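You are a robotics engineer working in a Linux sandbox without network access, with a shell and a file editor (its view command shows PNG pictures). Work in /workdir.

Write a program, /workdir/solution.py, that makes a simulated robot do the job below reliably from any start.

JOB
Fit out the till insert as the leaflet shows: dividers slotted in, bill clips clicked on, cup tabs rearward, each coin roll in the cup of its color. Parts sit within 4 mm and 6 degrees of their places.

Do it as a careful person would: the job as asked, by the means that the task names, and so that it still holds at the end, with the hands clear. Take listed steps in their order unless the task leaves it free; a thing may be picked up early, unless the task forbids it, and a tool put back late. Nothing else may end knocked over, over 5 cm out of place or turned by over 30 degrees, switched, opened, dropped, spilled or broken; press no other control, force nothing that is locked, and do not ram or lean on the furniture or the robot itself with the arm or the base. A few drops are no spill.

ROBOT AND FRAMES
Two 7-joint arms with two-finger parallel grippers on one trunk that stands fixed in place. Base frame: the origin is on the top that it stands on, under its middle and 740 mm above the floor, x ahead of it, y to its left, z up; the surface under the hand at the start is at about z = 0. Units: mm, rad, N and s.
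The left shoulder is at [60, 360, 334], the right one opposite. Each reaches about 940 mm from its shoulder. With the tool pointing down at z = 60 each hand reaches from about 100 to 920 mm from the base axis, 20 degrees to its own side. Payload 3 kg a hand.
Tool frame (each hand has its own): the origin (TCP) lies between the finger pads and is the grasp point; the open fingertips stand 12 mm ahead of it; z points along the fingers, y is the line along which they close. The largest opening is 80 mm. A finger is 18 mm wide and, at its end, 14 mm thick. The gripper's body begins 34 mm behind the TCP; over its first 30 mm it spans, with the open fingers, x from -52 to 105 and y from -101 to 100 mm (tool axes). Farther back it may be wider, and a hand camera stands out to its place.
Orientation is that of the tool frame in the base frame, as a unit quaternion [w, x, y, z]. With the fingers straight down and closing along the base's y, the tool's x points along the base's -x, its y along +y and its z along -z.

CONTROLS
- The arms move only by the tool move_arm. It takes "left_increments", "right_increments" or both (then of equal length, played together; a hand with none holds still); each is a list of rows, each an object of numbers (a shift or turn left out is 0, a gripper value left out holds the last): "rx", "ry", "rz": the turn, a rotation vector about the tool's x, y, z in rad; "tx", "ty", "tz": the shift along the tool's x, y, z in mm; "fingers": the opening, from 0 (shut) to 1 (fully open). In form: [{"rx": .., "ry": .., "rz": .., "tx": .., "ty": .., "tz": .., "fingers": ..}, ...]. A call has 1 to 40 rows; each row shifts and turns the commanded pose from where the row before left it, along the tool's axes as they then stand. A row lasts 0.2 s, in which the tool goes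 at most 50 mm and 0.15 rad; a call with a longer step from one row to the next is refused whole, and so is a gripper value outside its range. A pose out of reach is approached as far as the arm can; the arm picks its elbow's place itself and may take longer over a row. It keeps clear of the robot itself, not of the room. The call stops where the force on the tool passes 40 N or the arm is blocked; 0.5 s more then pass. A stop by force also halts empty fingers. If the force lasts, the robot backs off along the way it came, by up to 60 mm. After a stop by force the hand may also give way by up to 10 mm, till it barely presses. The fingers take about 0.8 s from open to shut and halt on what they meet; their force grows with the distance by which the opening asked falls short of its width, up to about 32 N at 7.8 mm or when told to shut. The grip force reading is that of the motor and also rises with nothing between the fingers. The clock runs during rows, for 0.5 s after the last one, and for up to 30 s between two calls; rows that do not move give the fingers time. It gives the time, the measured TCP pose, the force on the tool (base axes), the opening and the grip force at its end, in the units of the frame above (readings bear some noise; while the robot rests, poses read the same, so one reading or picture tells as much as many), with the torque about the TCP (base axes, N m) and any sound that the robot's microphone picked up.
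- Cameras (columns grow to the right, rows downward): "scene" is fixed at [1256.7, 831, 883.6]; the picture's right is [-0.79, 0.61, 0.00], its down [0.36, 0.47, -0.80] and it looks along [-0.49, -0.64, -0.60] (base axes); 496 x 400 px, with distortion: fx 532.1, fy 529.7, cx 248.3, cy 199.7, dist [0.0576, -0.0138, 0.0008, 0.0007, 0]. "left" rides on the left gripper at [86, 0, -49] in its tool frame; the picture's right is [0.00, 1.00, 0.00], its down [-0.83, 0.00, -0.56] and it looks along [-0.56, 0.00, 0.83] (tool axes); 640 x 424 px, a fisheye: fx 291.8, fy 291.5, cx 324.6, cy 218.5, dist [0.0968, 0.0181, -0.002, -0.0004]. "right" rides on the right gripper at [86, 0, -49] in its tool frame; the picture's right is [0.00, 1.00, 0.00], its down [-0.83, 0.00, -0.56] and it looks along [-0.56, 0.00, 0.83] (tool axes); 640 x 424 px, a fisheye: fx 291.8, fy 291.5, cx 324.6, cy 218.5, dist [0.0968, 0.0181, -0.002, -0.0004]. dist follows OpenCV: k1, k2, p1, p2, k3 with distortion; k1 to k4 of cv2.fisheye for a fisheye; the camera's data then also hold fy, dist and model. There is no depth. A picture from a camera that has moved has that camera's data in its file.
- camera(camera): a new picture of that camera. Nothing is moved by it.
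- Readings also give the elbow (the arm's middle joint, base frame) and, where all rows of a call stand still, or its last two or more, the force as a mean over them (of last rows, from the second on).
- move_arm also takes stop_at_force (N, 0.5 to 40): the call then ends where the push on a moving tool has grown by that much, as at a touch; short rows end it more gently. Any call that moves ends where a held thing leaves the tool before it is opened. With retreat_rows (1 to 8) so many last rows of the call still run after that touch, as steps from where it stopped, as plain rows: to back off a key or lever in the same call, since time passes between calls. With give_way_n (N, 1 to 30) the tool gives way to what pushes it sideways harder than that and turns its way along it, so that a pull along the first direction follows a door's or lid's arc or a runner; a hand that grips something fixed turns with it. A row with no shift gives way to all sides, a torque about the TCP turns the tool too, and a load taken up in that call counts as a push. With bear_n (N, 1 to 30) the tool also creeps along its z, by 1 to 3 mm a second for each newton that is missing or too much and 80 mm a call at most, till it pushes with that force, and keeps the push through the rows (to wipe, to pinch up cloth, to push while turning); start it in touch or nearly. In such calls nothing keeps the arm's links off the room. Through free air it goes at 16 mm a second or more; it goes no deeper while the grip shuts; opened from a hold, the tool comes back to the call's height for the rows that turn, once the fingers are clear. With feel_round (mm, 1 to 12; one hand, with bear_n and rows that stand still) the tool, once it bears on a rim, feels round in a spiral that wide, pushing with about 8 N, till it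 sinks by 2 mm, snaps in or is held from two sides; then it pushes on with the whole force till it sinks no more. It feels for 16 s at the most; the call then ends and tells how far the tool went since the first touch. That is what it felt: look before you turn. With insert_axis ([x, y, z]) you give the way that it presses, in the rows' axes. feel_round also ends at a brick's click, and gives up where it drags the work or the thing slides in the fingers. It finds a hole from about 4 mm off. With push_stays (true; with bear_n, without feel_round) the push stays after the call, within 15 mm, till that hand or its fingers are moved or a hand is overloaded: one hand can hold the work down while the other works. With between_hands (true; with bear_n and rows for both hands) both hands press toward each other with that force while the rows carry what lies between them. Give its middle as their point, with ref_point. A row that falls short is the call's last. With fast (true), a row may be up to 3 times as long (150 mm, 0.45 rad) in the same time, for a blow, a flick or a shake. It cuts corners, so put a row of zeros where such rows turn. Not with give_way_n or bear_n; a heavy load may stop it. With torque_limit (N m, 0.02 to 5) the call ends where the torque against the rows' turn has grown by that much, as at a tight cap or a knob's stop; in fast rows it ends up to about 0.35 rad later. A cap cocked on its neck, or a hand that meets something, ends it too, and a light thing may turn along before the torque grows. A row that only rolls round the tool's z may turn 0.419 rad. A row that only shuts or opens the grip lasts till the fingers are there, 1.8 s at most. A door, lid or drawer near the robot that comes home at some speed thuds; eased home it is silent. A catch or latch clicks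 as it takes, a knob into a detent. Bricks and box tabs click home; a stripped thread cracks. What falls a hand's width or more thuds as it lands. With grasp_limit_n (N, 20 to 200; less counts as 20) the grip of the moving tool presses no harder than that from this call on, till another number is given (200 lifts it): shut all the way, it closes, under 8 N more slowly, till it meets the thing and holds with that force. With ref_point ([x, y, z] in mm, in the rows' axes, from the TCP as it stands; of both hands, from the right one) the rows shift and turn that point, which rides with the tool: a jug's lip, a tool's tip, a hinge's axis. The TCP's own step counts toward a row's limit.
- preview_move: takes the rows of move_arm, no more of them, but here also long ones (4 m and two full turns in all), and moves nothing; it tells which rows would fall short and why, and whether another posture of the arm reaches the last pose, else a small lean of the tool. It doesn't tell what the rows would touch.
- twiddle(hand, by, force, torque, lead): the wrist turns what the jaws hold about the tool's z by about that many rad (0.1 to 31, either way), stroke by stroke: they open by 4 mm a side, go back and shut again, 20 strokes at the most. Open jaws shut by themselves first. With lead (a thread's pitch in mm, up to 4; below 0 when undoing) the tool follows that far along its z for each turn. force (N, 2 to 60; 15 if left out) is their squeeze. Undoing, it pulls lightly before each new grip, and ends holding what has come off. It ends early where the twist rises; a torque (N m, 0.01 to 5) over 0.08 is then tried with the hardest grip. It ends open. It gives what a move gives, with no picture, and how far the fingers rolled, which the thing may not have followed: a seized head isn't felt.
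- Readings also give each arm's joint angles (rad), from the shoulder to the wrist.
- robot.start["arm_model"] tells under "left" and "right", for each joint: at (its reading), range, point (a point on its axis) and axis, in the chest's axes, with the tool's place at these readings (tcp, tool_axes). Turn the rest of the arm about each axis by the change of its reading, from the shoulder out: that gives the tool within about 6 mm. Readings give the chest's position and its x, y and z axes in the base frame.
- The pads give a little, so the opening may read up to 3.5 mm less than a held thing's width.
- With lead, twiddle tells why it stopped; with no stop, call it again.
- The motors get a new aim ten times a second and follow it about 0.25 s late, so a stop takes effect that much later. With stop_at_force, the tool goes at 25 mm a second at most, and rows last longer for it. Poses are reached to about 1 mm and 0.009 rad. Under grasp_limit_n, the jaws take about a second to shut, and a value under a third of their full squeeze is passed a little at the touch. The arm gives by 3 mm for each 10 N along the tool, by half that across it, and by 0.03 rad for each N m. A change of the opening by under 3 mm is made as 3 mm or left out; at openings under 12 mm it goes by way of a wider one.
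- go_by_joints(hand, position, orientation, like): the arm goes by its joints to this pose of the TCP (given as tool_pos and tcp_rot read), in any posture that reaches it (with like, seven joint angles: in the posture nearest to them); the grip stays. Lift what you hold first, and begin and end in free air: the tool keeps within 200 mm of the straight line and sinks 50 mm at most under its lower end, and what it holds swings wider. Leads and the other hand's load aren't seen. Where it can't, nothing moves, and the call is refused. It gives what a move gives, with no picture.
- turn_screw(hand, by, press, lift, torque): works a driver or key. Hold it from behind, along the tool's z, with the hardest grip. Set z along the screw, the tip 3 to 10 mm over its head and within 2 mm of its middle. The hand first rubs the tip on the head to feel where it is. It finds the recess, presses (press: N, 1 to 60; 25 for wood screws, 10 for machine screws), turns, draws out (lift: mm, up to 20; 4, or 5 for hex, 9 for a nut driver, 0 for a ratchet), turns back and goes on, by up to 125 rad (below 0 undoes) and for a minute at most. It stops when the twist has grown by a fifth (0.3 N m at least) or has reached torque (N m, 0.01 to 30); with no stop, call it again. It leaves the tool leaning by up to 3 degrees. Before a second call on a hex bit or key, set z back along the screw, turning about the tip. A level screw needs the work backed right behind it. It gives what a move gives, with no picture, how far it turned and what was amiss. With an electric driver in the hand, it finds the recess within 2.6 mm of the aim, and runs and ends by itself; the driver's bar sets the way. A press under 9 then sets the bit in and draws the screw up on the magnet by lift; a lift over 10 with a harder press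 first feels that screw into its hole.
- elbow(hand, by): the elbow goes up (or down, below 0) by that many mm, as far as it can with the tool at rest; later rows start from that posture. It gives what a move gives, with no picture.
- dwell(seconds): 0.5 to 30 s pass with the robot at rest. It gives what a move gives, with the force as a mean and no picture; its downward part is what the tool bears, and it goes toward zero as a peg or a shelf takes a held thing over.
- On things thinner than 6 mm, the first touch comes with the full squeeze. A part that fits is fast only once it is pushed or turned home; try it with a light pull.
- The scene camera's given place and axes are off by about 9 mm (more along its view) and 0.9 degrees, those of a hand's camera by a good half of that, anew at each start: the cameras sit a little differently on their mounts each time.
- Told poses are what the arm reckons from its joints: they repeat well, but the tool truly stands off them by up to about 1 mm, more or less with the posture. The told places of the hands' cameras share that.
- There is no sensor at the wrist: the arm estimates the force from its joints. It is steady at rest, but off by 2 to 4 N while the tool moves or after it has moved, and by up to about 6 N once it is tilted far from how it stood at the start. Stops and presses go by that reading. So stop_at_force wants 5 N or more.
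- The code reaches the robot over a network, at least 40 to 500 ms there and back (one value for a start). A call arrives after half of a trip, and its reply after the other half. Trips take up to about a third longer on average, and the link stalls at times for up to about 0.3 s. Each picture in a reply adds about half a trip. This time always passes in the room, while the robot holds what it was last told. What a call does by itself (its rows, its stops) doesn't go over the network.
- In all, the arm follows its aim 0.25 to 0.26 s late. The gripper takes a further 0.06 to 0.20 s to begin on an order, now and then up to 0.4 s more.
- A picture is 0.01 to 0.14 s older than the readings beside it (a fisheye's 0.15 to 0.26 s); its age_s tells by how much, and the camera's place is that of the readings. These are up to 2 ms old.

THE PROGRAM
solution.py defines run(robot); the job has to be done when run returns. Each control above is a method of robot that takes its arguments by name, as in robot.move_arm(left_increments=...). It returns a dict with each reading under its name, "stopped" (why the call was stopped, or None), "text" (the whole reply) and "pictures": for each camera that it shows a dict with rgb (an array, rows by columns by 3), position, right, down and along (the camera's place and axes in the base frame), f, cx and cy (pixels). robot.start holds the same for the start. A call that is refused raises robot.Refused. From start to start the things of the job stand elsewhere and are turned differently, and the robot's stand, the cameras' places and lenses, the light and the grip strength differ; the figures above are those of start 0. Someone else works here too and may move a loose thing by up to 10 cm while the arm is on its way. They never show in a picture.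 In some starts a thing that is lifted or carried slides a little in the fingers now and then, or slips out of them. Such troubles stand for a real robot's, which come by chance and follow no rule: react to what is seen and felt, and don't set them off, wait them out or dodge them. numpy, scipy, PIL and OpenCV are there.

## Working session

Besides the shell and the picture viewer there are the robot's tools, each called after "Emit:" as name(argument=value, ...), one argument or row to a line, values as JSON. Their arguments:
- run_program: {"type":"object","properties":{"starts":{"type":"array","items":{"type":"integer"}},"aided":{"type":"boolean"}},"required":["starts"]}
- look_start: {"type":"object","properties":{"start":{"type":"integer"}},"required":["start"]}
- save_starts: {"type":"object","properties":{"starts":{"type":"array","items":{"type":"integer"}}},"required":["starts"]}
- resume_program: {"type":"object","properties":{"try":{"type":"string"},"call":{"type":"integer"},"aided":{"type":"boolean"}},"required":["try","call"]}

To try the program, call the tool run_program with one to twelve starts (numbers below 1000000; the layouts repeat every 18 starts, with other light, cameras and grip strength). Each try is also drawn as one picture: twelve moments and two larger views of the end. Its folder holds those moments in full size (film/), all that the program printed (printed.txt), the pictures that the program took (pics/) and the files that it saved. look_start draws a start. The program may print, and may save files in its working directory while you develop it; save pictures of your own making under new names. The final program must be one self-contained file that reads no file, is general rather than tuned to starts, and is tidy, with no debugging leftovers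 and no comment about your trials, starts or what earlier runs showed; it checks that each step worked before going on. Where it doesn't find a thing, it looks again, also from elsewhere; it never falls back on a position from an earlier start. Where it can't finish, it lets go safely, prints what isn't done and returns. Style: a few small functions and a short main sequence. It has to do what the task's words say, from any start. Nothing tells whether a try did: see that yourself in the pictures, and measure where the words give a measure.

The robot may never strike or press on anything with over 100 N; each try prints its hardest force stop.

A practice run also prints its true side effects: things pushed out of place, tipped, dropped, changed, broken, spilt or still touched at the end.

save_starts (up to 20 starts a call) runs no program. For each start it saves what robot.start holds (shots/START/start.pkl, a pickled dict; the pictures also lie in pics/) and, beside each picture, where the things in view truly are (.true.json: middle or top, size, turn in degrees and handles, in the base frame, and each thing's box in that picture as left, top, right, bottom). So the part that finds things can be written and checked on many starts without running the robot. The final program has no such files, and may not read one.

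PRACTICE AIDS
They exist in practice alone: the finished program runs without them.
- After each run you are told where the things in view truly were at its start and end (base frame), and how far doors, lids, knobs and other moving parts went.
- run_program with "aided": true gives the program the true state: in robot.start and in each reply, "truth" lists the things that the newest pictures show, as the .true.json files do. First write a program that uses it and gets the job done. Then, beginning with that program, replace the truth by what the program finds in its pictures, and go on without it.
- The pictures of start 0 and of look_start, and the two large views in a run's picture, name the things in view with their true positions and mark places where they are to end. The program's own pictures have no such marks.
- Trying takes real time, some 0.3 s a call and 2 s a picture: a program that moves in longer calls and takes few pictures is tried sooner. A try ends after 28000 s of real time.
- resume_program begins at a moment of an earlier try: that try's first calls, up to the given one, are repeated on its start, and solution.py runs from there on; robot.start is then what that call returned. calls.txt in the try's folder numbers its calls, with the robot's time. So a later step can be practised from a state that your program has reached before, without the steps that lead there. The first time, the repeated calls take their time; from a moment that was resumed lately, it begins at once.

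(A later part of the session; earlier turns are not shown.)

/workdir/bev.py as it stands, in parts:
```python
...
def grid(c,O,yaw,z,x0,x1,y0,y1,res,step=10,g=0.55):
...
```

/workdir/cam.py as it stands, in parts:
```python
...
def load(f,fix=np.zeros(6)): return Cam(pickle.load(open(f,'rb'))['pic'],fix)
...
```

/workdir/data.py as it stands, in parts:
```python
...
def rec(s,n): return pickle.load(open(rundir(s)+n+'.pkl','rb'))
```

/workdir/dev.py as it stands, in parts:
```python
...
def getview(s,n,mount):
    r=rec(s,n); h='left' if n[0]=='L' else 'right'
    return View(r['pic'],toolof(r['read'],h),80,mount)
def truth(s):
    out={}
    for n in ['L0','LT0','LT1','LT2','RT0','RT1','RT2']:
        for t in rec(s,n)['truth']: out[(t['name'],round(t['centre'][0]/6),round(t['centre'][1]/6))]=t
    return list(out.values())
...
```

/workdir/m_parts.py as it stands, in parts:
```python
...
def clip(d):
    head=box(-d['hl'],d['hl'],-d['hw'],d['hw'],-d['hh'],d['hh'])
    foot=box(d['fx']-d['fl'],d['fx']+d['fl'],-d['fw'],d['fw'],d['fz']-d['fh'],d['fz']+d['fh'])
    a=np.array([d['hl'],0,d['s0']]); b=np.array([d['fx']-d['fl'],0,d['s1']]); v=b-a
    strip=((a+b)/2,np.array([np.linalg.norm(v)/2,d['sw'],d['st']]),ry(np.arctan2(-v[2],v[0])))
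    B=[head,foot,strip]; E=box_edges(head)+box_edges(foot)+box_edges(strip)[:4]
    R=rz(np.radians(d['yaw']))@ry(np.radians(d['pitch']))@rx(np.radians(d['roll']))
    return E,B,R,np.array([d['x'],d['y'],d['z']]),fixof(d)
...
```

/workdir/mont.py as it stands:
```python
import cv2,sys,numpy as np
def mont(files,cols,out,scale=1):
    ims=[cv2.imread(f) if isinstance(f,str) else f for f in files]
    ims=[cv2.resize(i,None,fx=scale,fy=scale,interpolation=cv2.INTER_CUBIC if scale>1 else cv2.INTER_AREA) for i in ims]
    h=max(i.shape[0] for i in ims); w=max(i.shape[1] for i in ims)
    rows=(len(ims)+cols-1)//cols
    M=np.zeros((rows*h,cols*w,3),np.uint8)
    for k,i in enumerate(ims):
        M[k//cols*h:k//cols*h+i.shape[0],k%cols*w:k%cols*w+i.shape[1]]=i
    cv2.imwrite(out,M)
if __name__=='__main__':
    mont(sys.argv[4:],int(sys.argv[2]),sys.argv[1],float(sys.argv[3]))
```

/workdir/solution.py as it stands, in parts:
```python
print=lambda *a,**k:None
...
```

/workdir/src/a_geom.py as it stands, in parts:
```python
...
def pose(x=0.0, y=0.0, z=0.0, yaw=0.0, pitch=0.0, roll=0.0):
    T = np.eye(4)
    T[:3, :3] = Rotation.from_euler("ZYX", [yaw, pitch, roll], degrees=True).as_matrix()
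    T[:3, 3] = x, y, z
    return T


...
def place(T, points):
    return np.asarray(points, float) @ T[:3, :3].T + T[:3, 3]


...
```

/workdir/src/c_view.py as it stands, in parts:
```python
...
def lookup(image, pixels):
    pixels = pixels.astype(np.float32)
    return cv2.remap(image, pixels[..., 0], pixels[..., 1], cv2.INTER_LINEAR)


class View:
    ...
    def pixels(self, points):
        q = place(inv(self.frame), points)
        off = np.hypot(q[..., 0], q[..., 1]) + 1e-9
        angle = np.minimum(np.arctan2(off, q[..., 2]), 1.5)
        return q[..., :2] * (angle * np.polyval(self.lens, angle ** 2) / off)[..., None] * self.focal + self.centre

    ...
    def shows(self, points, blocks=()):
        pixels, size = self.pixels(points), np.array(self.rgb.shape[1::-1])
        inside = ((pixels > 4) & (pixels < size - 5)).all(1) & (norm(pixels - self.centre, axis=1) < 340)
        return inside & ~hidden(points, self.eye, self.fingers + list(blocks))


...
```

```bash
cd /workdir && cat src/c_view.py dev.py data.py t_cal.py
```

```text
# ---------------------------------------------------------------- pictures and fitting

def edge_field(image, blur):
    """Per pixel: the edge's strength split by direction (two channels), and its whole strength."""
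    image = cv2.GaussianBlur(image, (0, 0), blur)
    gx, gy = (cv2.Sobel(image, -1, *d, scale=1 / 8) for d in ((1, 0), (0, 1)))
    xx, yy, xy = (gx * gx).sum(2), (gy * gy).sum(2), (gx * gy).sum(2)
    return np.dstack([xx - yy, 2 * xy, xx + yy])


def lookup(image, pixels):
    pixels = pixels.astype(np.float32)
    return cv2.remap(image, pixels[..., 0], pixels[..., 1], cv2.INTER_LINEAR)


class View:
    """One fisheye picture of a hand camera. `mount` is that camera's shared mounting correction."""

    def __init__(self, picture, tool, opening, mount):
        axes = np.array([picture["right"], picture["down"], picture["along"]], float).T
        self.told = pose(*picture["position"])
        self.told[:3, :3] = Rotation.from_matrix(axes).as_matrix()
        self.focal = np.array([picture["f"], picture["fy"]])
        self.centre = np.array([picture["cx"], picture["cy"]])
        self.lens = np.r_[picture["dist"][::-1], 1]
        self.tool, self.mount = tool, mount
        self.rgb = picture["rgb"].astype(np.float32)
        self.soft = np.sqrt(self.rgb + 10)
        self.edges = edge_field(self.soft, 0.7)
        self.faint = 0.03 + 3 * np.percentile(self.edges[..., 2], 40)
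        gap = opening / 2
        self.fingers = [box(-10, 10, s * (gap - 0.5), s * (gap + 15), -9, 13, tool) for s in (-1, 1)]
        self.fingers += [box(-12, 12, s * (gap + 6), s * (gap + 28), -40, -8, tool) for s in (-1, 1)]
        self.fingers += [box(-25, 25, -102, 102, -100, -34, tool)]

    @property
    def frame(self):
        return self.told @ self.mount

    @property
    def eye(self):
        return self.frame[:3, 3]

    def pixels(self, points):
        q = place(inv(self.frame), points)
        off = np.hypot(q[..., 0], q[..., 1]) + 1e-9
        angle = np.minimum(np.arctan2(off, q[..., 2]), 1.5)
        return q[..., :2] * (angle * np.polyval(self.lens, angle ** 2) / off)[..., None] * self.focal + self.centre

    def rays(self, pixels):
        flat = (np.asarray(pixels, float) - self.centre) / self.focal
        angle = off = norm(flat, axis=-1, keepdims=True) + 1e-9
        for _ in range(10):
            angle = off / np.polyval(self.lens, angle ** 2)
        return np.concatenate([flat * np.sin(angle) / off, np.cos(angle)], -1) @ self.frame[:3, :3].T

    def shows(self, points, blocks=()):
        pixels, size = self.pixels(points), np.array(self.rgb.shape[1::-1])
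        inside = ((pixels > 4) & (pixels < size - 5)).all(1) & (norm(pixels - self.centre, axis=1) < 340)
        return inside & ~hidden(points, self.eye, self.fingers + list(blocks))


class Trace:
    """The lines of a shape in one view, with the picture's edge strength sampled across each of them."""

    def __init__(self, view, shape, at, reach, blocks=()):
        points, ways = shape.outline(place(inv(at), view.eye))
        points, ways = place(at, points), ways @ at[:3, :3].T
        seen = view.shows(points, blocks)
        self.view, self.points, self.count = view, points[seen], seen.sum()
        self.pixels = view.pixels(self.points)
        self.across = unit(view.pixels(self.points + ways[seen] / 2) - self.pixels)[:, ::-1] * [1, -1]
        self.offsets = np.arange(-reach - 1, reach + 1.01, 0.5)
        if self.count:
            along = self.across[:, None, ::-1] * [-1, 1]
            line = self.pixels[:, None] + self.across[:, None] * self.offsets[:, None]
            field = sum(lookup(view.edges, line + k * along) for k in (-1.2, 0, 1.2)) / 3
            nx, ny = self.across.T[:, :, None]
            self.power = field[..., 0] * (nx * nx - ny * ny) + field[..., 1] * 2 * nx * ny
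            self.clear = np.maximum(self.power, 0) / (field[..., 2] + view.faint)

    def slopes(self, frame):
        """Pixels across each line per mm and per degree of a nudge of the points in that frame."""
        moves = [frame @ nudge(0.1 * step) @ inv(frame) for step in np.eye(6)]
        shifts = [self.view.pixels(place(move, self.points)) - self.pixels for move in moves]
        return np.array([(shift * self.across).sum(1) for shift in shifts]).T / 0.1

    def peaks(self):
        """How clear an edge runs through each sampled place."""
        top = cv2.dilate(self.power, np.ones((1, 5), np.uint8))
        return self.clear * (self.power >= top)

    def nearest(self, reach):
        """The offset of the likeliest edge at each point, and its clearness."""
        merit = (self.peaks() * np.exp(-0.8 * (self.offsets / reach) ** 2))[:, 1:-1]
        row, best = np.arange(self.count), merit.argmax(1) + 1
        a, b, c = (np.sqrt(np.maximum(self.power[row, best + k], 0)) for k in (-1, 0, 1))
        between = np.clip(0.25 * (a - c) / np.minimum(a - 2 * b + c, -1e-6), -0.5, 0.5)
        return self.offsets[best] + between, self.peaks()[row, best]


def traces(views, shape, at, reach, blocks=()):
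    return [t for t in (Trace(view, shape, at, reach, blocks) for view in views) if t.count > 3]


def solve(slopes, offsets, clearness, reach, so_far, spread):
    """Robust least squares for a step that moves the lines onto the edges, held back by `spread`."""
    step, hold = np.zeros(len(spread)), 1 / (np.asarray(spread, float) + 1e-4) ** 2
    for scale in (reach, reach / 2, reach / 3, reach / 4):
        weight = 0.3 * clearness / (1 + ((offsets - slopes @ step) / max(scale, 0.5)) ** 2) ** 2
        step = np.linalg.solve(slopes.T * weight @ slopes + np.diag(hold),
                               slopes.T * weight @ offsets - hold * so_far)
    return step


def best_guess(found, frame, spread):
    """Of many trial nudges within the spread, the one that lays most lines on edges."""
    trials = np.random.default_rng(0).uniform(-1.5, 1.5, (3000, 6)) * spread
    trials *= np.linspace(0, 1, len(trials))[:, None] ** 0.25
    merit = np.zeros(len(trials))
    for trace in found:
        peaks = cv2.GaussianBlur(trace.peaks(), (0, 0), 2.5, sigmaY=0.01)
        index = np.rint((trace.slopes(frame) @ trials.T - trace.offsets[0]) * 2).astype(int)
        merit += np.take_along_axis(peaks, index.clip(0, peaks.shape[1] - 1), 1).sum(0)
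    return trials[merit.argmax()]


def agreement(views, shape, at, blocks=()):
    """How well the pictures bear the shape out at this pose, from 0 to 1."""
    found = traces(views, shape, at, 2, blocks)
    near = [(t.peaks() * np.exp(-0.5 * (t.offsets / 1.2) ** 2)).max(1) for t in found]
    return float(np.concatenate(near + [np.zeros(5)]).mean())


def fit(views, shape, at, spread, axes=None, blocks=(), search=True):
    """Fit a pose to the pictures. `spread` is how far it may be off along and about `axes` (mm, degrees)."""
    frame = pose(*at[:3, 3]) if axes is None else axes
    spread, total = np.asarray(spread, float), np.zeros(6)

    def moved():
        return frame @ nudge(total) @ inv(frame) @ at

    for share in (1, 0.35) if search else ():
        total += best_guess(traces(views, shape, moved(), 30 * share, blocks), frame @ nudge(total), spread * share)
    for reach in (4, 3, 2, 2):
        found = traces(views, shape, moved(), reach, blocks)
        if found:
            offsets, clearness = np.concatenate([t.nearest(reach) for t in found], 1)
            slopes = np.concatenate([t.slopes(frame @ nudge(total)) for t in found])
            total += solve(slopes, offsets, clearness, reach, total, spread)
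    return moved(), agreement(views, shape, moved(), blocks)


def calibrate(views, insert):
    """Find a hand camera's mounting error, and the insert's pose with it, from several views of the insert."""
    mount, spread = views[0].mount, [20, 20, 0.3, 0, 0, 5, 8, 8, 8, 1, 1, 1]
    at, so_far = insert.at, np.zeros(12)
    for reach in (16, 16, 12, 12, 8, 8, 5, 4, 3, 2, 2, 2):
        found = traces(views, insert.shape, at, reach)
        offsets, clearness = np.concatenate([t.nearest(reach) for t in found], 1)
        slopes = np.concatenate([np.c_[t.slopes(at), -t.slopes(t.view.frame)] for t in found])
        step = solve(slopes, offsets, clearness, reach, so_far, spread)
        at, mount[:] = at @ nudge(step[:6]), mount @ nudge(step[6:])
        so_far += step
    return at, agreement(views, insert.shape, at)


import glob,pickle,os,sys,time
os.environ['OPENBLAS_NUM_THREADS']='1'
for f in sorted(glob.glob('/workdir/src/[a-z]_*.py')): exec(compile(open(f).read(),f,'exec'))
from data import rec,rundir
from mont import mont
np.set_printoptions(suppress=True,precision=2,linewidth=160)
def toolof(read,h):
    T=pose(*read[h+'_tool_pos']); q=read[h+'_tcp_rot']; T[:3,:3]=Rotation.from_quat([q[1],q[2],q[3],q[0]]).as_matrix(); return T
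def getview(s,n,mount):
    r=rec(s,n); h='left' if n[0]=='L' else 'right'
    return View(r['pic'],toolof(r['read'],h),80,mount)
def truth(s):
    out={}
    for n in ['L0','LT0','LT1','LT2','RT0','RT1','RT2']:
        for t in rec(s,n)['truth']: out[(t['name'],round(t['centre'][0]/6),round(t['centre'][1]/6))]=t
    return list(out.values())
def draw(view,items,K=2,crop=True,g=0.6,pad=25):
    im=(255*(view.rgb/255)**g).astype(np.uint8)[:,:,::-1]; im=cv2.resize(im,None,fx=K,fy=K,interpolation=cv2.INTER_CUBIC); A=[]
    for shape,at in items:
        t=Trace(view,shape,at,2)
        for q in (t.pixels+.5)*K: cv2.circle(im,(int(q[0]),int(q[1])),1,(0,255,255),-1); A.append(q)
    if crop and A:
        A=np.array(A); lo=np.maximum(A.min(0)-pad,0).astype(int); hi=(A.max(0)+pad).astype(int); im=im[lo[1]:hi[1],lo[0]:hi[0]]
    return im
import glob,pickle,json
def rundir(s): return glob.glob(f'/workdir/runs/00[56]_start{s}')[0]+'/'
def rec(s,n): return pickle.load(open(rundir(s)+n+'.pkl','rb'))
from dev import *
M={}
for s in range(18,36):
    t=[t for t in truth(s) if t['name']=='till insert'][0]; line=f"{s} {t['centre'][:2]} {t['yaw']-90}"
    for h,names in (('L',['L0','LC0','LC1','LC2','LC3']),('R',['RC0','RC1','RC2','RC3','RC4'])):
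        m=np.eye(4); V=[getview(s,n,m) for n in names]; t0=time.time()
        ins=Part('insert',pose(t['centre'][0]+5,t['centre'][1]-5,0,t['yaw']-90+1.5))
        at,sc=calibrate(V,ins); M[s,h]=(m,at)
        per=[fit([v],ins.shape,at,[2,2,0,0,0,1],search=False)[0] for v in V]
        line+=f" | {at[:3,3]-[*t['centre'][:2],0]} {heading(at):.2f} sc {sc:.2f} m {step_between(np.eye(4),m).round(1)} sd {np.std([p[:2,3] for p in per],0)}"
    print(line)
pickle.dump(M,open('mounts.pkl','wb')); print(time.time()-t0)
```

```bash
cd /workdir && cat base.py e3.py mont.py
```

```text
import time, pickle
import numpy as np, cv2
from scipy.spatial.transform import Rotation as Rot

def quat_R(q): return Rot.from_quat([q[1],q[2],q[3],q[0]]).as_matrix()
def R_quat(R):
    x,y,z,w=Rot.from_matrix(R).as_quat(); return [float(w),float(x),float(y),float(z)]
def rz(a): return Rot.from_rotvec([0,0,a]).as_matrix()
def ry(a): return Rot.from_rotvec([0,a,0]).as_matrix()
def rx(a): return Rot.from_rotvec([a,0,0]).as_matrix()
DOWN=np.diag([-1.,1,-1])
def down(yaw=0,pitch=0):
    return rz(np.radians(yaw))@ry(np.radians(pitch))@DOWN
class Bot:
    def __init__(s,robot):
        s.r=robot; s.last=robot.start; s.n=0
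    def pose(s,h): return np.array(s.last[h+'_tool_pos'],float),quat_R(s.last[h+'_tcp_rot'])
    def rows(s,h,way,step=45,turn=0.14):
        p,R=s.pose(h); rows=[]
        for q,S in way:
            q=np.array(q,float); S=R if S is None else S
            rv=Rot.from_matrix(R.T@S).as_rotvec()
            n=max(1,int(np.ceil(max(np.linalg.norm(q-p)/step,np.linalg.norm(rv)/turn))))
            d=(q-p)/n
            for i in range(n):
                t=R.T@d
                rows.append(dict(tx=t[0],ty=t[1],tz=t[2],rx=rv[0]/n,ry=rv[1]/n,rz=rv[2]/n))
                R=R@Rot.from_rotvec(rv/n).as_matrix()
            p=q
        return [{k:float(v) for k,v in r.items()} for r in rows]
    def play(s,h,rows,**kw):
        for i in range(0,len(rows),40):
            t=time.time()
            s.last=s.r.move_arm(**{h+'_increments':rows[i:i+40]},**kw)
            if s.last['stopped']: print('STOP',s.last['stopped']); break
        return s.last
    def go(s,h,p,R=None,fingers=None,step=45,**kw):
        rows=s.rows(h,[(p,R)],step)
        if fingers is not None: rows[0]['fingers']=fingers/80
        s.play(h,rows,**kw)
        a,A=s.pose(h)
        print('go',h,np.round(p,1),'err',np.round(a-p,1),'' if R is None else np.round(np.degrees(Rot.from_matrix(A@R.T).as_rotvec()),2),'F',s.last[h+'_wrist_force'],'w',s.last[h+'_grip_width'],'t',s.last['time'])
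        return s.last
    def grip(s,h,w,**kw):
        s.play(h,[{'fingers':w/80}],**kw); print('grip',s.last[h+'_grip_width'],s.last[h+'_grip_force'])
    def cam_at(s,h,target,dist,yaw=0,elev=90):
        R=down(yaw,(elev-55.8))
        along=R@np.array([-0.5621,0,0.8271])
        c=np.array(target,float)-along*dist
        return s.go(h,c-R@np.array([86,0,-49.]),R)
    def shot(s,c,name):
        r=s.r.camera(camera=c)
        pickle.dump({'pic':dict(r['pictures'][c]),'truth':r.get('truth'),'read':{k:v for k,v in s.last.items() if k not in('pictures','truth')}},open(name+'.pkl','wb'))
        return r['pictures'][c]
def run(robot):
    b=Bot(robot)
    T={t['name']:t for t in robot.start['truth']}
    def view(h,name,*a):
        b.cam_at(h,*a); b.last=robot.dwell(seconds=0.5); b.shot(h,name)
    b.go('right',[450,-450,300],down(0))
    view('left','L0',(510,0,0),400,0,85)
    C=np.array(T['till insert']['centre'])*[1,1,0]+[0,0,20]
    for k,(dx,d,yaw,el) in enumerate([(0,250,50,62),(0,250,-70,60),(-30,250,-170,58),(0,270,-170,85)]):
        view('left','LC%d'%k,C+[dx,0,0],d,yaw,el)
    b.go('left',[520,250,260],down(-90))
    for k,(t,d,yaw,el) in enumerate([((560,270,0),340,0,85),((560,430,0),340,0,85),((540,350,0),340,0,62)]):
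        view('left','LT%d'%k,t,d,yaw,el)
    b.go('left',[450,450,300],down(0))
    for k,(dx,d,yaw,el) in enumerate([(0,270,0,85),(0,250,-50,62),(0,250,70,60),(-30,250,170,58),(0,270,170,85)]):
        view('right','RC%d'%k,C+[dx,0,0],d,yaw,el)
    b.go('right',[520,-250,260],down(90))
    for k,(t,d,yaw,el) in enumerate([((560,-210,0),340,0,85),((560,-370,0),340,0,85),((540,-290,0),340,0,62)]):
        view('right','RT%d'%k,t,d,yaw,el)
import cv2,sys,numpy as np
def mont(files,cols,out,scale=1):
    ims=[cv2.imread(f) if isinstance(f,str) else f for f in files]
    ims=[cv2.resize(i,None,fx=scale,fy=scale,interpolation=cv2.INTER_CUBIC if scale>1 else cv2.INTER_AREA) for i in ims]
    h=max(i.shape[0] for i in ims); w=max(i.shape[1] for i in ims)
    rows=(len(ims)+cols-1)//cols
    M=np.zeros((rows*h,cols*w,3),np.uint8)
    for k,i in enumerate(ims):
        M[k//cols*h:k//cols*h+i.shape[0],k%cols*w:k%cols*w+i.shape[1]]=i
    cv2.imwrite(out,M)
if __name__=='__main__':
    mont(sys.argv[4:],int(sys.argv[2]),sys.argv[1],float(sys.argv[3]))
```

View /workdir/start0/pics/000_scene.png

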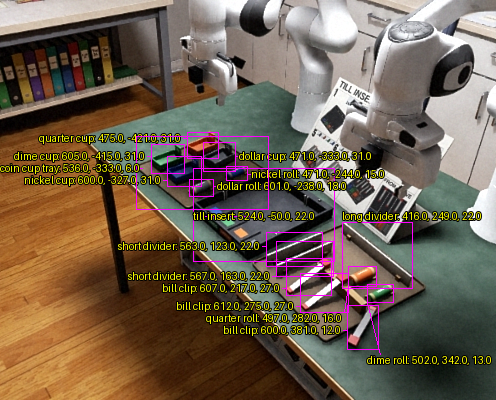

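```bash
cd /workdir && python3 -c "
from dev import *
for s in (20,28,35):
    print(s)
    for t in truth(s): print({k:v for k,v in t.items() if k not in ('box',)})
" | cut -c1-260 | head -50; ls runs runs/005_start20 v | head -120
```

```text
20
{'name': 'till insert', 'centre': [543.0, 69.0, 22.0], 'size': [242.0, 287.0, 43.0], 'yaw': 90.0, 'tilt': 0, 'foot_top_z': [0.0, 43.0]}
{'name': 'long divider', 'centre': [447.0, 350.0, 22.0], 'size': [231.0, 9.0, 36.0], 'yaw': 90.0, 'tilt': 0, 'foot_top_z': [4.0, 40.0]}
{'name': 'short divider', 'centre': [605.0, 239.0, 22.0], 'size': [165.0, 4.0, 36.0], 'yaw': -180.0, 'tilt': 0, 'foot_top_z': [4.0, 40.0]}
{'name': 'short divider', 'centre': [605.0, 279.0, 22.0], 'size': [165.0, 4.0, 36.0], 'yaw': -180.0, 'tilt': 0, 'foot_top_z': [4.0, 40.0]}
{'name': 'nickel cup', 'centre': [578.0, -213.0, 31.0], 'size': [56.0, 84.0, 54.0], 'yaw': 104.0, 'tilt': 0, 'foot_top_z': [4.0, 58.0]}
{'name': 'nickel roll', 'centre': [470.0, -148.0, 15.0], 'size': [22.0, 66.0, 22.0], 'yaw': 90.0, 'tilt': 0, 'foot_top_z': [4.0, 26.0]}
{'name': 'dime cup', 'centre': [582.0, -311.0, 31.0], 'size': [56.0, 84.0, 54.0], 'yaw': 66.0, 'tilt': 0, 'foot_top_z': [4.0, 58.0]}
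{'name': 'dime roll', 'centre': [524.0, 451.0, 13.0], 'size': [19.0, 66.0, 19.0], 'yaw': 90.0, 'tilt': 0, 'foot_top_z': [4.0, 23.0]}
{'name': 'quarter cup', 'centre': [465.0, -325.0, 31.0], 'size': [56.0, 84.0, 54.0], 'yaw': 92.0, 'tilt': 0, 'foot_top_z': [4.0, 58.0]}
{'name': 'quarter roll', 'centre': [521.0, 342.0, 16.0], 'size': [25.0, 66.0, 25.0], 'yaw': 130.0, 'tilt': 0, 'foot_top_z': [4.0, 29.0]}
{'name': 'dollar cup', 'centre': [465.0, -237.0, 31.0], 'size': [56.0, 84.0, 54.0], 'yaw': 95.0, 'tilt': 0, 'foot_top_z': [4.0, 58.0]}
{'name': 'dollar roll', 'centre': [600.0, -148.0, 18.0], 'size': [27.0, 66.0, 27.0], 'yaw': 90.0, 'tilt': 0, 'foot_top_z': [4.0, 31.0]}
{'name': 'bill clip', 'centre': [640.0, 337.0, 27.0], 'size': [20.0, 113.0, 46.0], 'yaw': 90.0, 'tilt': 0, 'foot_top_z': [4.0, 51.0]}
{'name': 'bill clip', 'centre': [640.0, 395.0, 27.0], 'size': [20.0, 113.0, 46.0], 'yaw': 90.0, 'tilt': 0, 'foot_top_z': [4.0, 51.0]}
{'name': 'bill clip', 'centre': [639.0, 453.0, 27.0], 'size': [20.0, 113.0, 46.0], 'yaw': 90.0, 'tilt': 0, 'foot_top_z': [4.0, 51.0]}
{'name': 'coin cup tray', 'centre': [530.0, -240.0, 6.0], 'size': [280.0, 300.0, 11.0], 'yaw': 90.0, 'tilt': 0, 'foot_top_z': [0.0, 11.0]}
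{'name': 'divider tray', 'centre': [564.0, 351.0, 17.0], 'size': [280.0, 300.0, 34.0], 'yaw': 90.0, 'tilt': 0, 'foot_top_z': [0.0, 35.0]}
28
{'name': 'till insert', 'centre': [526.0, -28.0, 22.0], 'size': [242.0, 287.0, 43.0], 'yaw': 91.0, 'tilt': 0, 'foot_top_z': [0.0, 43.0]}
{'name': 'long divider', 'centre': [436.0, 252.0, 22.0], 'size': [231.0, 9.0, 36.0], 'yaw': 91.0, 'tilt': 0, 'foot_top_z': [4.0, 40.0]}
{'name': 'short divider', 'centre': [595.0, 142.0, 22.0], 'size': [165.0, 4.0, 36.0], 'yaw': -179.0, 'tilt': 0, 'foot_top_z': [4.0, 40.0]}
{'name': 'short divider', 'centre': [595.0, 182.0, 22.0], 'size': [165.0, 4.0, 36.0], 'yaw': -179.0, 'tilt': 0, 'foot_top_z': [4.0, 40.0]}
{'name': 'nickel cup', 'centre': [595.0, -337.0, 31.0], 'size': [56.0, 84.0, 54.0], 'yaw': 86.0, 'tilt': 0, 'foot_top_z': [4.0, 58.0]}
{'name': 'nickel roll', 'centre': [512.0, -425.0, 15.0], 'size': [22.0, 66.0, 22.0], 'yaw': 154.0, 'tilt': 0, 'foot_top_z': [4.0, 26.0]}
{'name': 'dime cup', 'centre': [595.0, -425.0, 31.0], 'size': [56.0, 84.0, 54.0], 'yaw': 89.0, 'tilt': 0, 'foot_top_z': [4.0, 58.0]}
{'name': 'dime roll', 'centre': [512.0, 353.0, 13.0], 'size': [19.0, 66.0, 19.0], 'yaw': 91.0, 'tilt': 0, 'foot_top_z': [4.0, 23.0]}
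{'name': 'quarter cup', 'centre': [441.0, -427.0, 31.0], 'size': [56.0, 84.0, 54.0], 'yaw': -1.0, 'tilt': 0, 'foot_top_z': [4.0, 58.0]}
{'name': 'quarter roll', 'centre': [509.0, 250.0, 16.0], 'size': [25.0, 66.0, 25.0], 'yaw': 99.0, 'tilt': 0, 'foot_top_z': [4.0, 29.0]}
{'name': 'dollar cup', 'centre': [465.0, -337.0, 31.0], 'size': [56.0, 84.0, 54.0], 'yaw': 95.0, 'tilt': 0, 'foot_top_z': [4.0, 58.0]}
{'name': 'dollar roll', 'centre': [600.0, -248.0, 18.0], 'size': [27.0, 66.0, 27.0], 'yaw': 90.0, 'tilt': 0, 'foot_top_z': [4.0, 31.0]}
{'name': 'bill clip', 'centre': [630.0, 240.0, 27.0], 'size': [20.0, 113.0, 46.0], 'yaw': 91.0, 'tilt': 0, 'foot_top_z': [4.0, 51.0]}
{'name': 'bill clip', 'centre': [629.0, 298.0, 27.0], 'size': [20.0, 113.0, 46.0], 'yaw': 91.0, 'tilt': 0, 'foot_top_z': [4.0, 51.0]}
{'name': 'bill clip', 'centre': [644.0, 339.0, 14.0], 'size': [20.0, 113.0, 46.0], 'yaw': -107.0, 'tilt': 90, 'foot_top_z': [3.0, 24.0]}
{'name': 'coin cup tray', 'centre': [530.0, -340.0, 6.0], 'size': [280.0, 300.0, 11.0], 'yaw': 90.0, 'tilt': 0, 'foot_top_z': [0.0, 11.0]}
{'name': 'divider tray', 'centre': [554.0, 254.0, 17.0], 'size': [280.0, 300.0, 34.0], 'yaw': 91.0, 'tilt': 0, 'foot_top_z': [0.0, 35.0]}
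35
{'name': 'till insert', 'centre': [508.0, 43.0, 22.0], 'size': [242.0, 287.0, 43.0], 'yaw': 90.0, 'tilt': 0, 'foot_top_z': [0.0, 43.0]}
{'name': 'long divider', 'centre': [443.0, 348.0, 22.0], 'size': [231.0, 9.0, 36.0], 'yaw': 89.0, 'tilt': 0, 'foot_top_z': [4.0, 40.0]}
{'name': 'short divider', 'centre': [598.0, 232.0, 22.0], 'size': [165.0, 4.0, 36.0], 'yaw': 179.0, 'tilt': 0, 'foot_top_z': [4.0, 40.0]}
{'name': 'short divider', 'centre': [598.0, 272.0, 22.0], 'size': [165.0, 4.0, 36.0], 'yaw': 179.0, 'tilt': 0, 'foot_top_z': [4.0, 40.0]}
{'name': 'nickel cup', 'centre': [595.0, -237.0, 31.0], 'size': [56.0, 84.0, 54.0], 'yaw': 86.0, 'tilt': 0, 'foot_top_z': [4.0, 58.0]}
{'name': 'nickel roll', 'centre': [470.0, -148.0, 15.0], 'size': [22.0, 66.0, 22.0], 'yaw': 90.0, 'tilt': 0, 'foot_top_z': [4.0, 26.0]}
{'name': 'dime cup', 'centre': [595.0, -325.0, 31.0], 'size': [56.0, 84.0, 54.0], 'yaw': 89.0, 'tilt': 0, 'foot_top_z': [4.0, 58.0]}
{'name': 'dime roll', 'centre': [522.0, 446.0, 13.0], 'size': [19.0, 66.0, 19.0], 'yaw': 89.0, 'tilt': 0, 'foot_top_z': [4.0, 23.0]}
{'name': 'quarter cup', 'centre': [465.0, -325.0, 31.0], 'size': [56.0, 84.0, 54.0], 'yaw': 92.0, 'tilt': 0, 'foot_top_z': [4.0, 58.0]}
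{'name': 'quarter roll', 'centre': [521.0, 386.0, 16.0], 'size': [25.0, 66.0, 25.0], 'yaw': 89.0, 'tilt': 0, 'foot_top_z': [4.0, 29.0]}
{'name': 'dollar cup', 'centre': [468.0, -223.0, 31.0], 'size': [56.0, 84.0, 54.0], 'yaw': 14.0, 'tilt': 0, 'foot_top_z': [4.0, 58.0]}
{'name': 'dollar roll', 'centre': [600.0, -148.0, 18.0], 'size': [27.0, 66.0, 27.0], 'yaw': 90.0, 'tilt': 0, 'foot_top_z': [4.0, 31.0]}
{'name': 'bill clip', 'centre': [573.0, 336.0, 14.0], 'size': [20.0, 113.0, 46.0], 'yaw': -99.0, 'tilt': 90, 'foot_top_z': [3.0, 24.0]}
runs:
002_start3
003_start2
004_start4
005_start18
005_start19
005_start20
005_start21
005_start22
005_start23
005_start24
005_start25
005_start26
006_start27
006_start28
006_start29
006_start30
006_start31
006_start32
006_start33
006_start34
006_start35

runs/005_start20:
L0.pkl
LC0.pkl
LC1.pkl
LC2.pkl
LC3.pkl
LT0.pkl
LT1.pkl
LT2.pkl
RC0.pkl
RC1.pkl
RC2.pkl
RC3.pkl
RC4.pkl
RT0.pkl
RT1.pkl
RT2.pkl
calls.txt
film
film.png
pics
printed.txt
solution.py

v:
a.png
b.png
c.png
```

```bash
cd /workdir && python3 -c "
from dev import *
ims=[]
for s in (28,35):
  for n in ('L0','LT0','LT1','LT2','RT0','RT1'):
    ims.append(rec(s,n)['pic']['rgb'][:,:,::-1].copy())
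mont(ims,3,'v/a.png',1)
"
```

```text
(no output)
```

View /workdir/v/a.png

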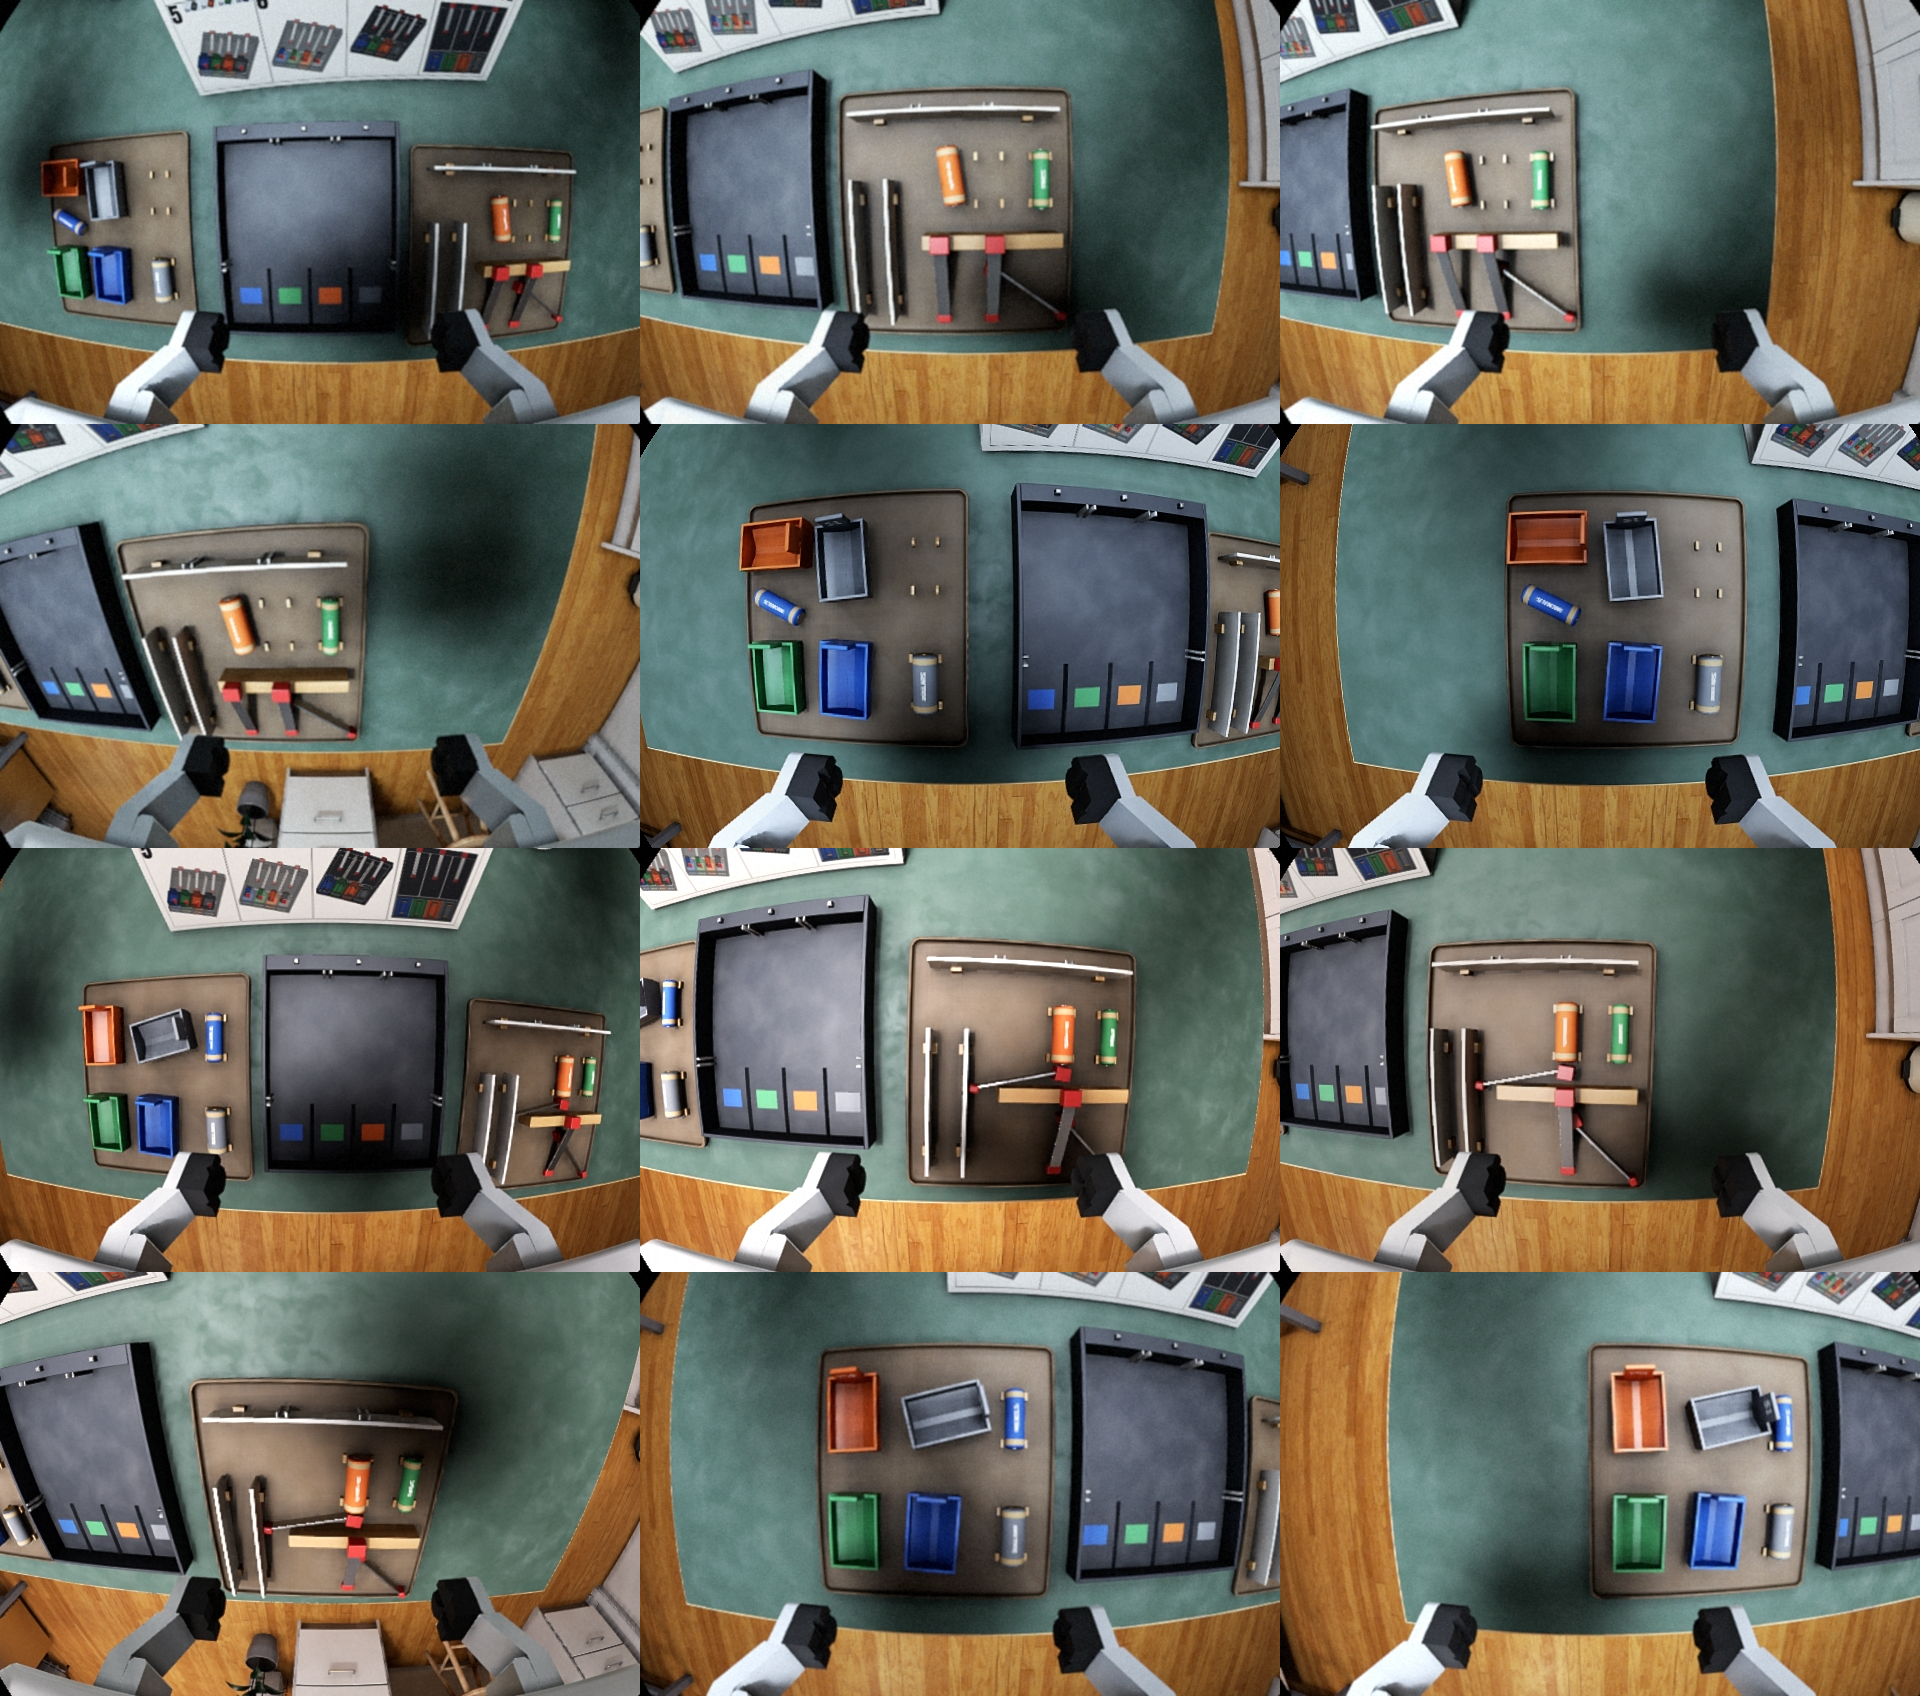

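```bash
cd /workdir && cat > t_col.py <<'EOF'
from dev import *
import matplotlib; matplotlib.use('Agg')
import matplotlib.pyplot as plt
M=pickle.load(open('mounts.pkl','rb'))
COL={'nickel':'blue','dime':'green','quarter':'orange','dollar':'grey'}
S={}
def add(k,v,P):
    P=np.array(P,float); ok=v.shows(P)
    if ok.sum()>2: S.setdefault(k,[]).append(np.median(lookup(v.rgb,v.pixels(P[ok])[None])[0],0))
g=np.linspace(-1,1,7)
for s in range(18,36):
    T=truth(s)
    for n in ['LT0','LT1','LT2','RT0','RT1','RT2']:
        v=getview(s,n,M[s,n[0]][0])
        for t in T:
            nm=t['name'].split(); c=t['centre']
            if (c[1]>50)!=(n[0]=='L') : continue
            F=pose(*c,t['yaw']-90)
            if nm[-1]=='cup': add(COL[nm[0]]+' cup',v,place(F,[(25*a,15*b,-10) for a in g for b in g]))
            if nm[-1]=='roll':
                r=t['size'][0]/2
                add(COL[nm[0]]+' roll',v,place(F,[(16*a,.6*r*b,.8*r) for a in g for b in (-1,-.7,.7,1)]))
                add('band',v,place(F,[(26*a,.5*r*b,.8*r) for a in (-1,1) for b in g]))
            if t['name']=='bill clip' and t['tilt']==0: add('red',v,place(F,[(-47.5+5*a,5*b,24) for a in g for b in g]))
            if nm[-1]=='tray': add('tray',v,place(pose(c[0],c[1],4),[(120*a,120*b,0) for a in g for b in g])); add('table',v,place(pose(c[0],c[1]+np.sign(c[1])*220,0),[(80*a,40*b,0) for a in g for b in g]))
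            if t['name']=='short divider': add('divtop',v,place(pose(*c,t['yaw']),[(60*a,0,18) for a in g]))
        add('insert',v,place(M[s,n[0]][1],[(60*a-40,80*b,5) for a in g for b in g]))
plt.figure(figsize=(13,10))
for k,a in S.items():
    a=np.array(a); l=np.log(a+8); 
    u=l[:,0]-l[:,1]; w=l[:,2]-l[:,1]
    plt.scatter(u,w,label=k,s=14,marker='x' if 'roll' in k else 'o')
    print(k,np.percentile(a.mean(1),[1,50,99]),np.percentile(u,[1,50,99]),np.percentile(w,[1,50,99]))
plt.legend(); plt.grid(); plt.savefig('v/a.png',dpi=80)
EOF
python3 t_col.py
```

```text
Traceback (most recent call last):
  File "/workdir/t_col.py", line 2, in <module>
    import matplotlib; matplotlib.use('Agg')
    ^^^^^^^^^^^^^^^^^
ModuleNotFoundError: No module named 'matplotlib'
```

```bash
cd /workdir && sed -i '/matplotlib/d' t_col.py && python3 - <<'EOF'
import re
s=open('/workdir/t_col.py').read()
s=s[:s.index('plt.figure')]+'''
im=np.full((900,1100,3),255,np.uint8); rng=np.random.default_rng(1)
X=lambda u:int(500+u*270); Y=lambda w:int(420-w*300)
for t in np.arange(-2,2.1,.5):
    cv2.line(im,(X(t),0),(X(t),900),(220,220,220)); cv2.line(im,(0,Y(t)),(1100,Y(t)),(220,220,220))
for i,(k,a) in enumerate(S.items()):
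    a=np.array(a); l=np.log(a+8); 
    u=l[:,0]-l[:,1]; w=l[:,2]-l[:,1]; c=tuple(int(x) for x in rng.integers(0,220,3))
    for p,q in zip(u,w): cv2.drawMarker(im,(X(p),Y(q)),c,i%7,6)
    cv2.putText(im,k,(10,20+18*i),0,.55,c,2)
    print(k,np.percentile(a.mean(1),[1,50,99]),np.percentile(u,[1,50,99]),np.percentile(w,[1,50,99]))
cv2.imwrite('v/a.png',im)
'''
open('/workdir/t_col.py','w').write(s)
EOF
python3 t_col.py
```

```text
divtop [ 99.21 219.41 255.  ] [-0.08  0.01  0.1 ] [-0.06 -0.    0.04]
green roll [ 34.23 113.2  163.73] [-0.81 -0.67 -0.43] [-0.55 -0.38 -0.27]
band [ 76.32 199.78 251.89] [-0.14  0.06  0.26] [-0.39 -0.17  0.02]
orange roll [ 85.88 143.59 180.3 ] [0.32 0.52 0.84] [-0.72 -0.59 -0.45]
red [ 75.24 142.02 225.4 ] [0.19 0.89 1.39] [-0.11 -0.    0.11]
tray [ 59.04  96.95 153.79] [-0.07  0.1   0.24] [-0.24 -0.1   0.07]
table [ 43.72  93.6  162.93] [-0.37 -0.24 -0.16] [-0.17 -0.07  0.03]
insert [ 72.18 111.19 148.07] [-0.17 -0.06  0.04] [0.02 0.12 0.21]
blue cup [ 32.73 103.88 190.9 ] [-0.74 -0.54 -0.2 ] [0.33 0.7  0.92]
blue roll [ 59.94 138.91 183.37] [-0.69 -0.48 -0.33] [0.31 0.51 0.88]
green cup [ 46.84  93.67 163.99] [-0.89 -0.74 -0.31] [-0.56 -0.42 -0.14]
orange cup [ 20.67 100.79 180.27] [0.33 0.69 1.17] [-0.77 -0.45 -0.1 ]
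grey cup [ 22.22 101.35 191.76] [-0.14 -0.07  0.  ] [0.02 0.12 0.19]
grey roll [ 64.11 167.45 242.39] [-0.12 -0.05  0.01] [-0.    0.08  0.16]
```

View /workdir/v/a.png

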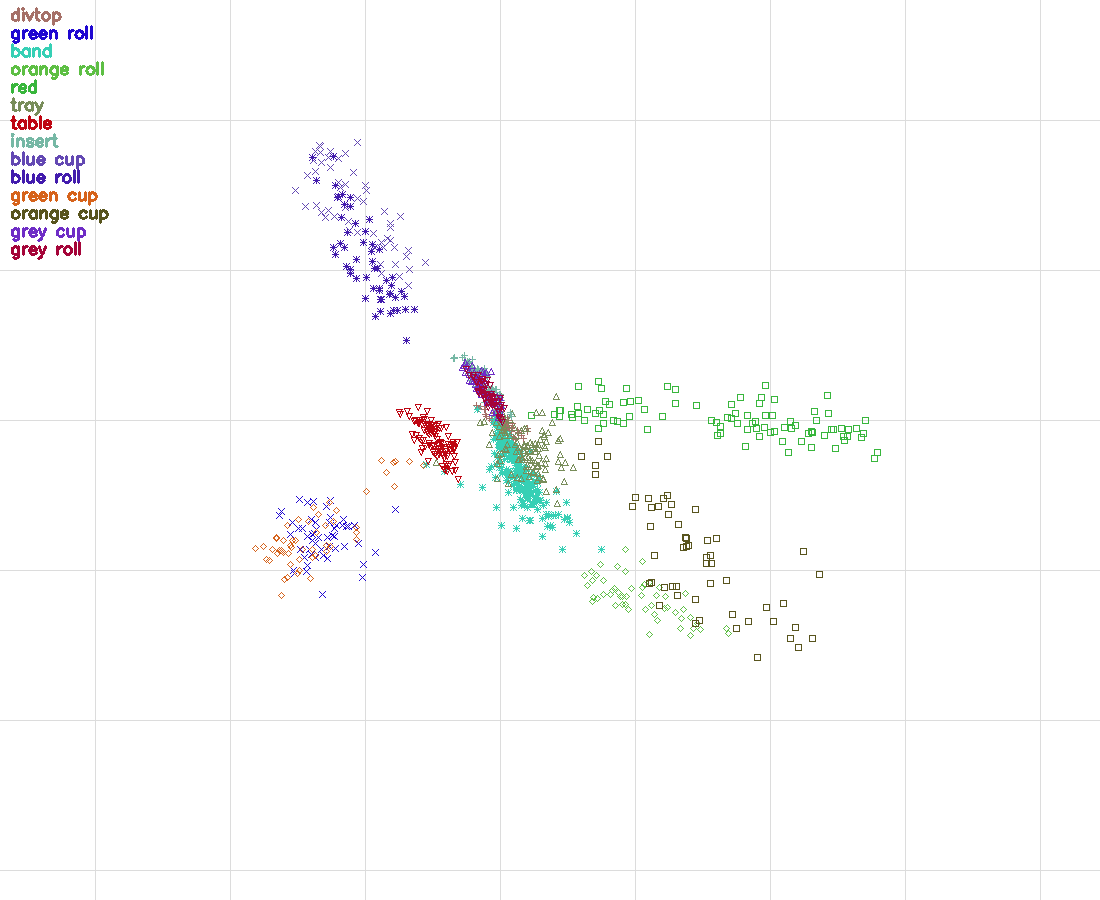

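```bash
cd /workdir && cat > t_m.py <<'EOF'
from dev import *
M=pickle.load(open('mounts.pkl','rb'))
def rect(v,F,hx,hy,k=6):
    X,Y=np.meshgrid(np.arange(-hx*k,hx*k+1)/k,np.arange(-hy*k,hy*k+1)/k)
    P=place(F,np.stack([X,-Y,0*X],-1)); px=v.pixels(P).astype(np.float32)
    im=cv2.remap(v.rgb,px[...,0],px[...,1],cv2.INTER_CUBIC).clip(0,255).astype(np.uint8)[:,:,::-1].copy()
    for x in range(-hx//10*10+10,hx,10): cv2.line(im,(int((x+hx)*k),0),(int((x+hx)*k),14 if x else 30),(0,255,255))
    for y in range(-hy//10*10+10,hy,10): cv2.line(im,(0,int((y+hy)*k)),(14 if y else 30,int((y+hy)*k)),(0,255,255))
    return im
ims=[]
for s in (20,26):
  for t in truth(s):
    if t['name'].endswith('roll'):
        c=t['centre']; best=None
        for n in ['LT0','LT1','RT0','RT1']:
            v=getview(s,n,M[s,n[0]][0]); d=norm(v.eye[:2]-c[:2])
            if best is None or d<best[0]: best=(d,v)
        ims.append(rect(best[1],pose(c[0],c[1],c[2]+t['size'][0]*.4,t['yaw']-90),45,25))
mont(ims[:8],2,'v/a.png')
ims=[]
for s in (28,35):
    t=[t for t in truth(s) if t['name']=='divider tray'][0]; print(t)
    for n in ('LT0','LT1'):
        ims.append(rect(getview(s,n,M[s,'L'][0]),pose(*t['centre'][:2],35,t['yaw'])@pose(45,-28),110,40,4))
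mont(ims,2,'v/b.png')
EOF
python3 t_m.py
```

```text
{'name': 'divider tray', 'centre': [554.0, 254.0, 17.0], 'size': [280.0, 300.0, 34.0], 'yaw': 91.0, 'tilt': 0, 'foot_top_z': [0.0, 35.0]}
{'name': 'divider tray', 'centre': [560.0, 345.0, 17.0], 'size': [280.0, 300.0, 34.0], 'yaw': 89.0, 'tilt': 0, 'foot_top_z': [0.0, 35.0]}
```

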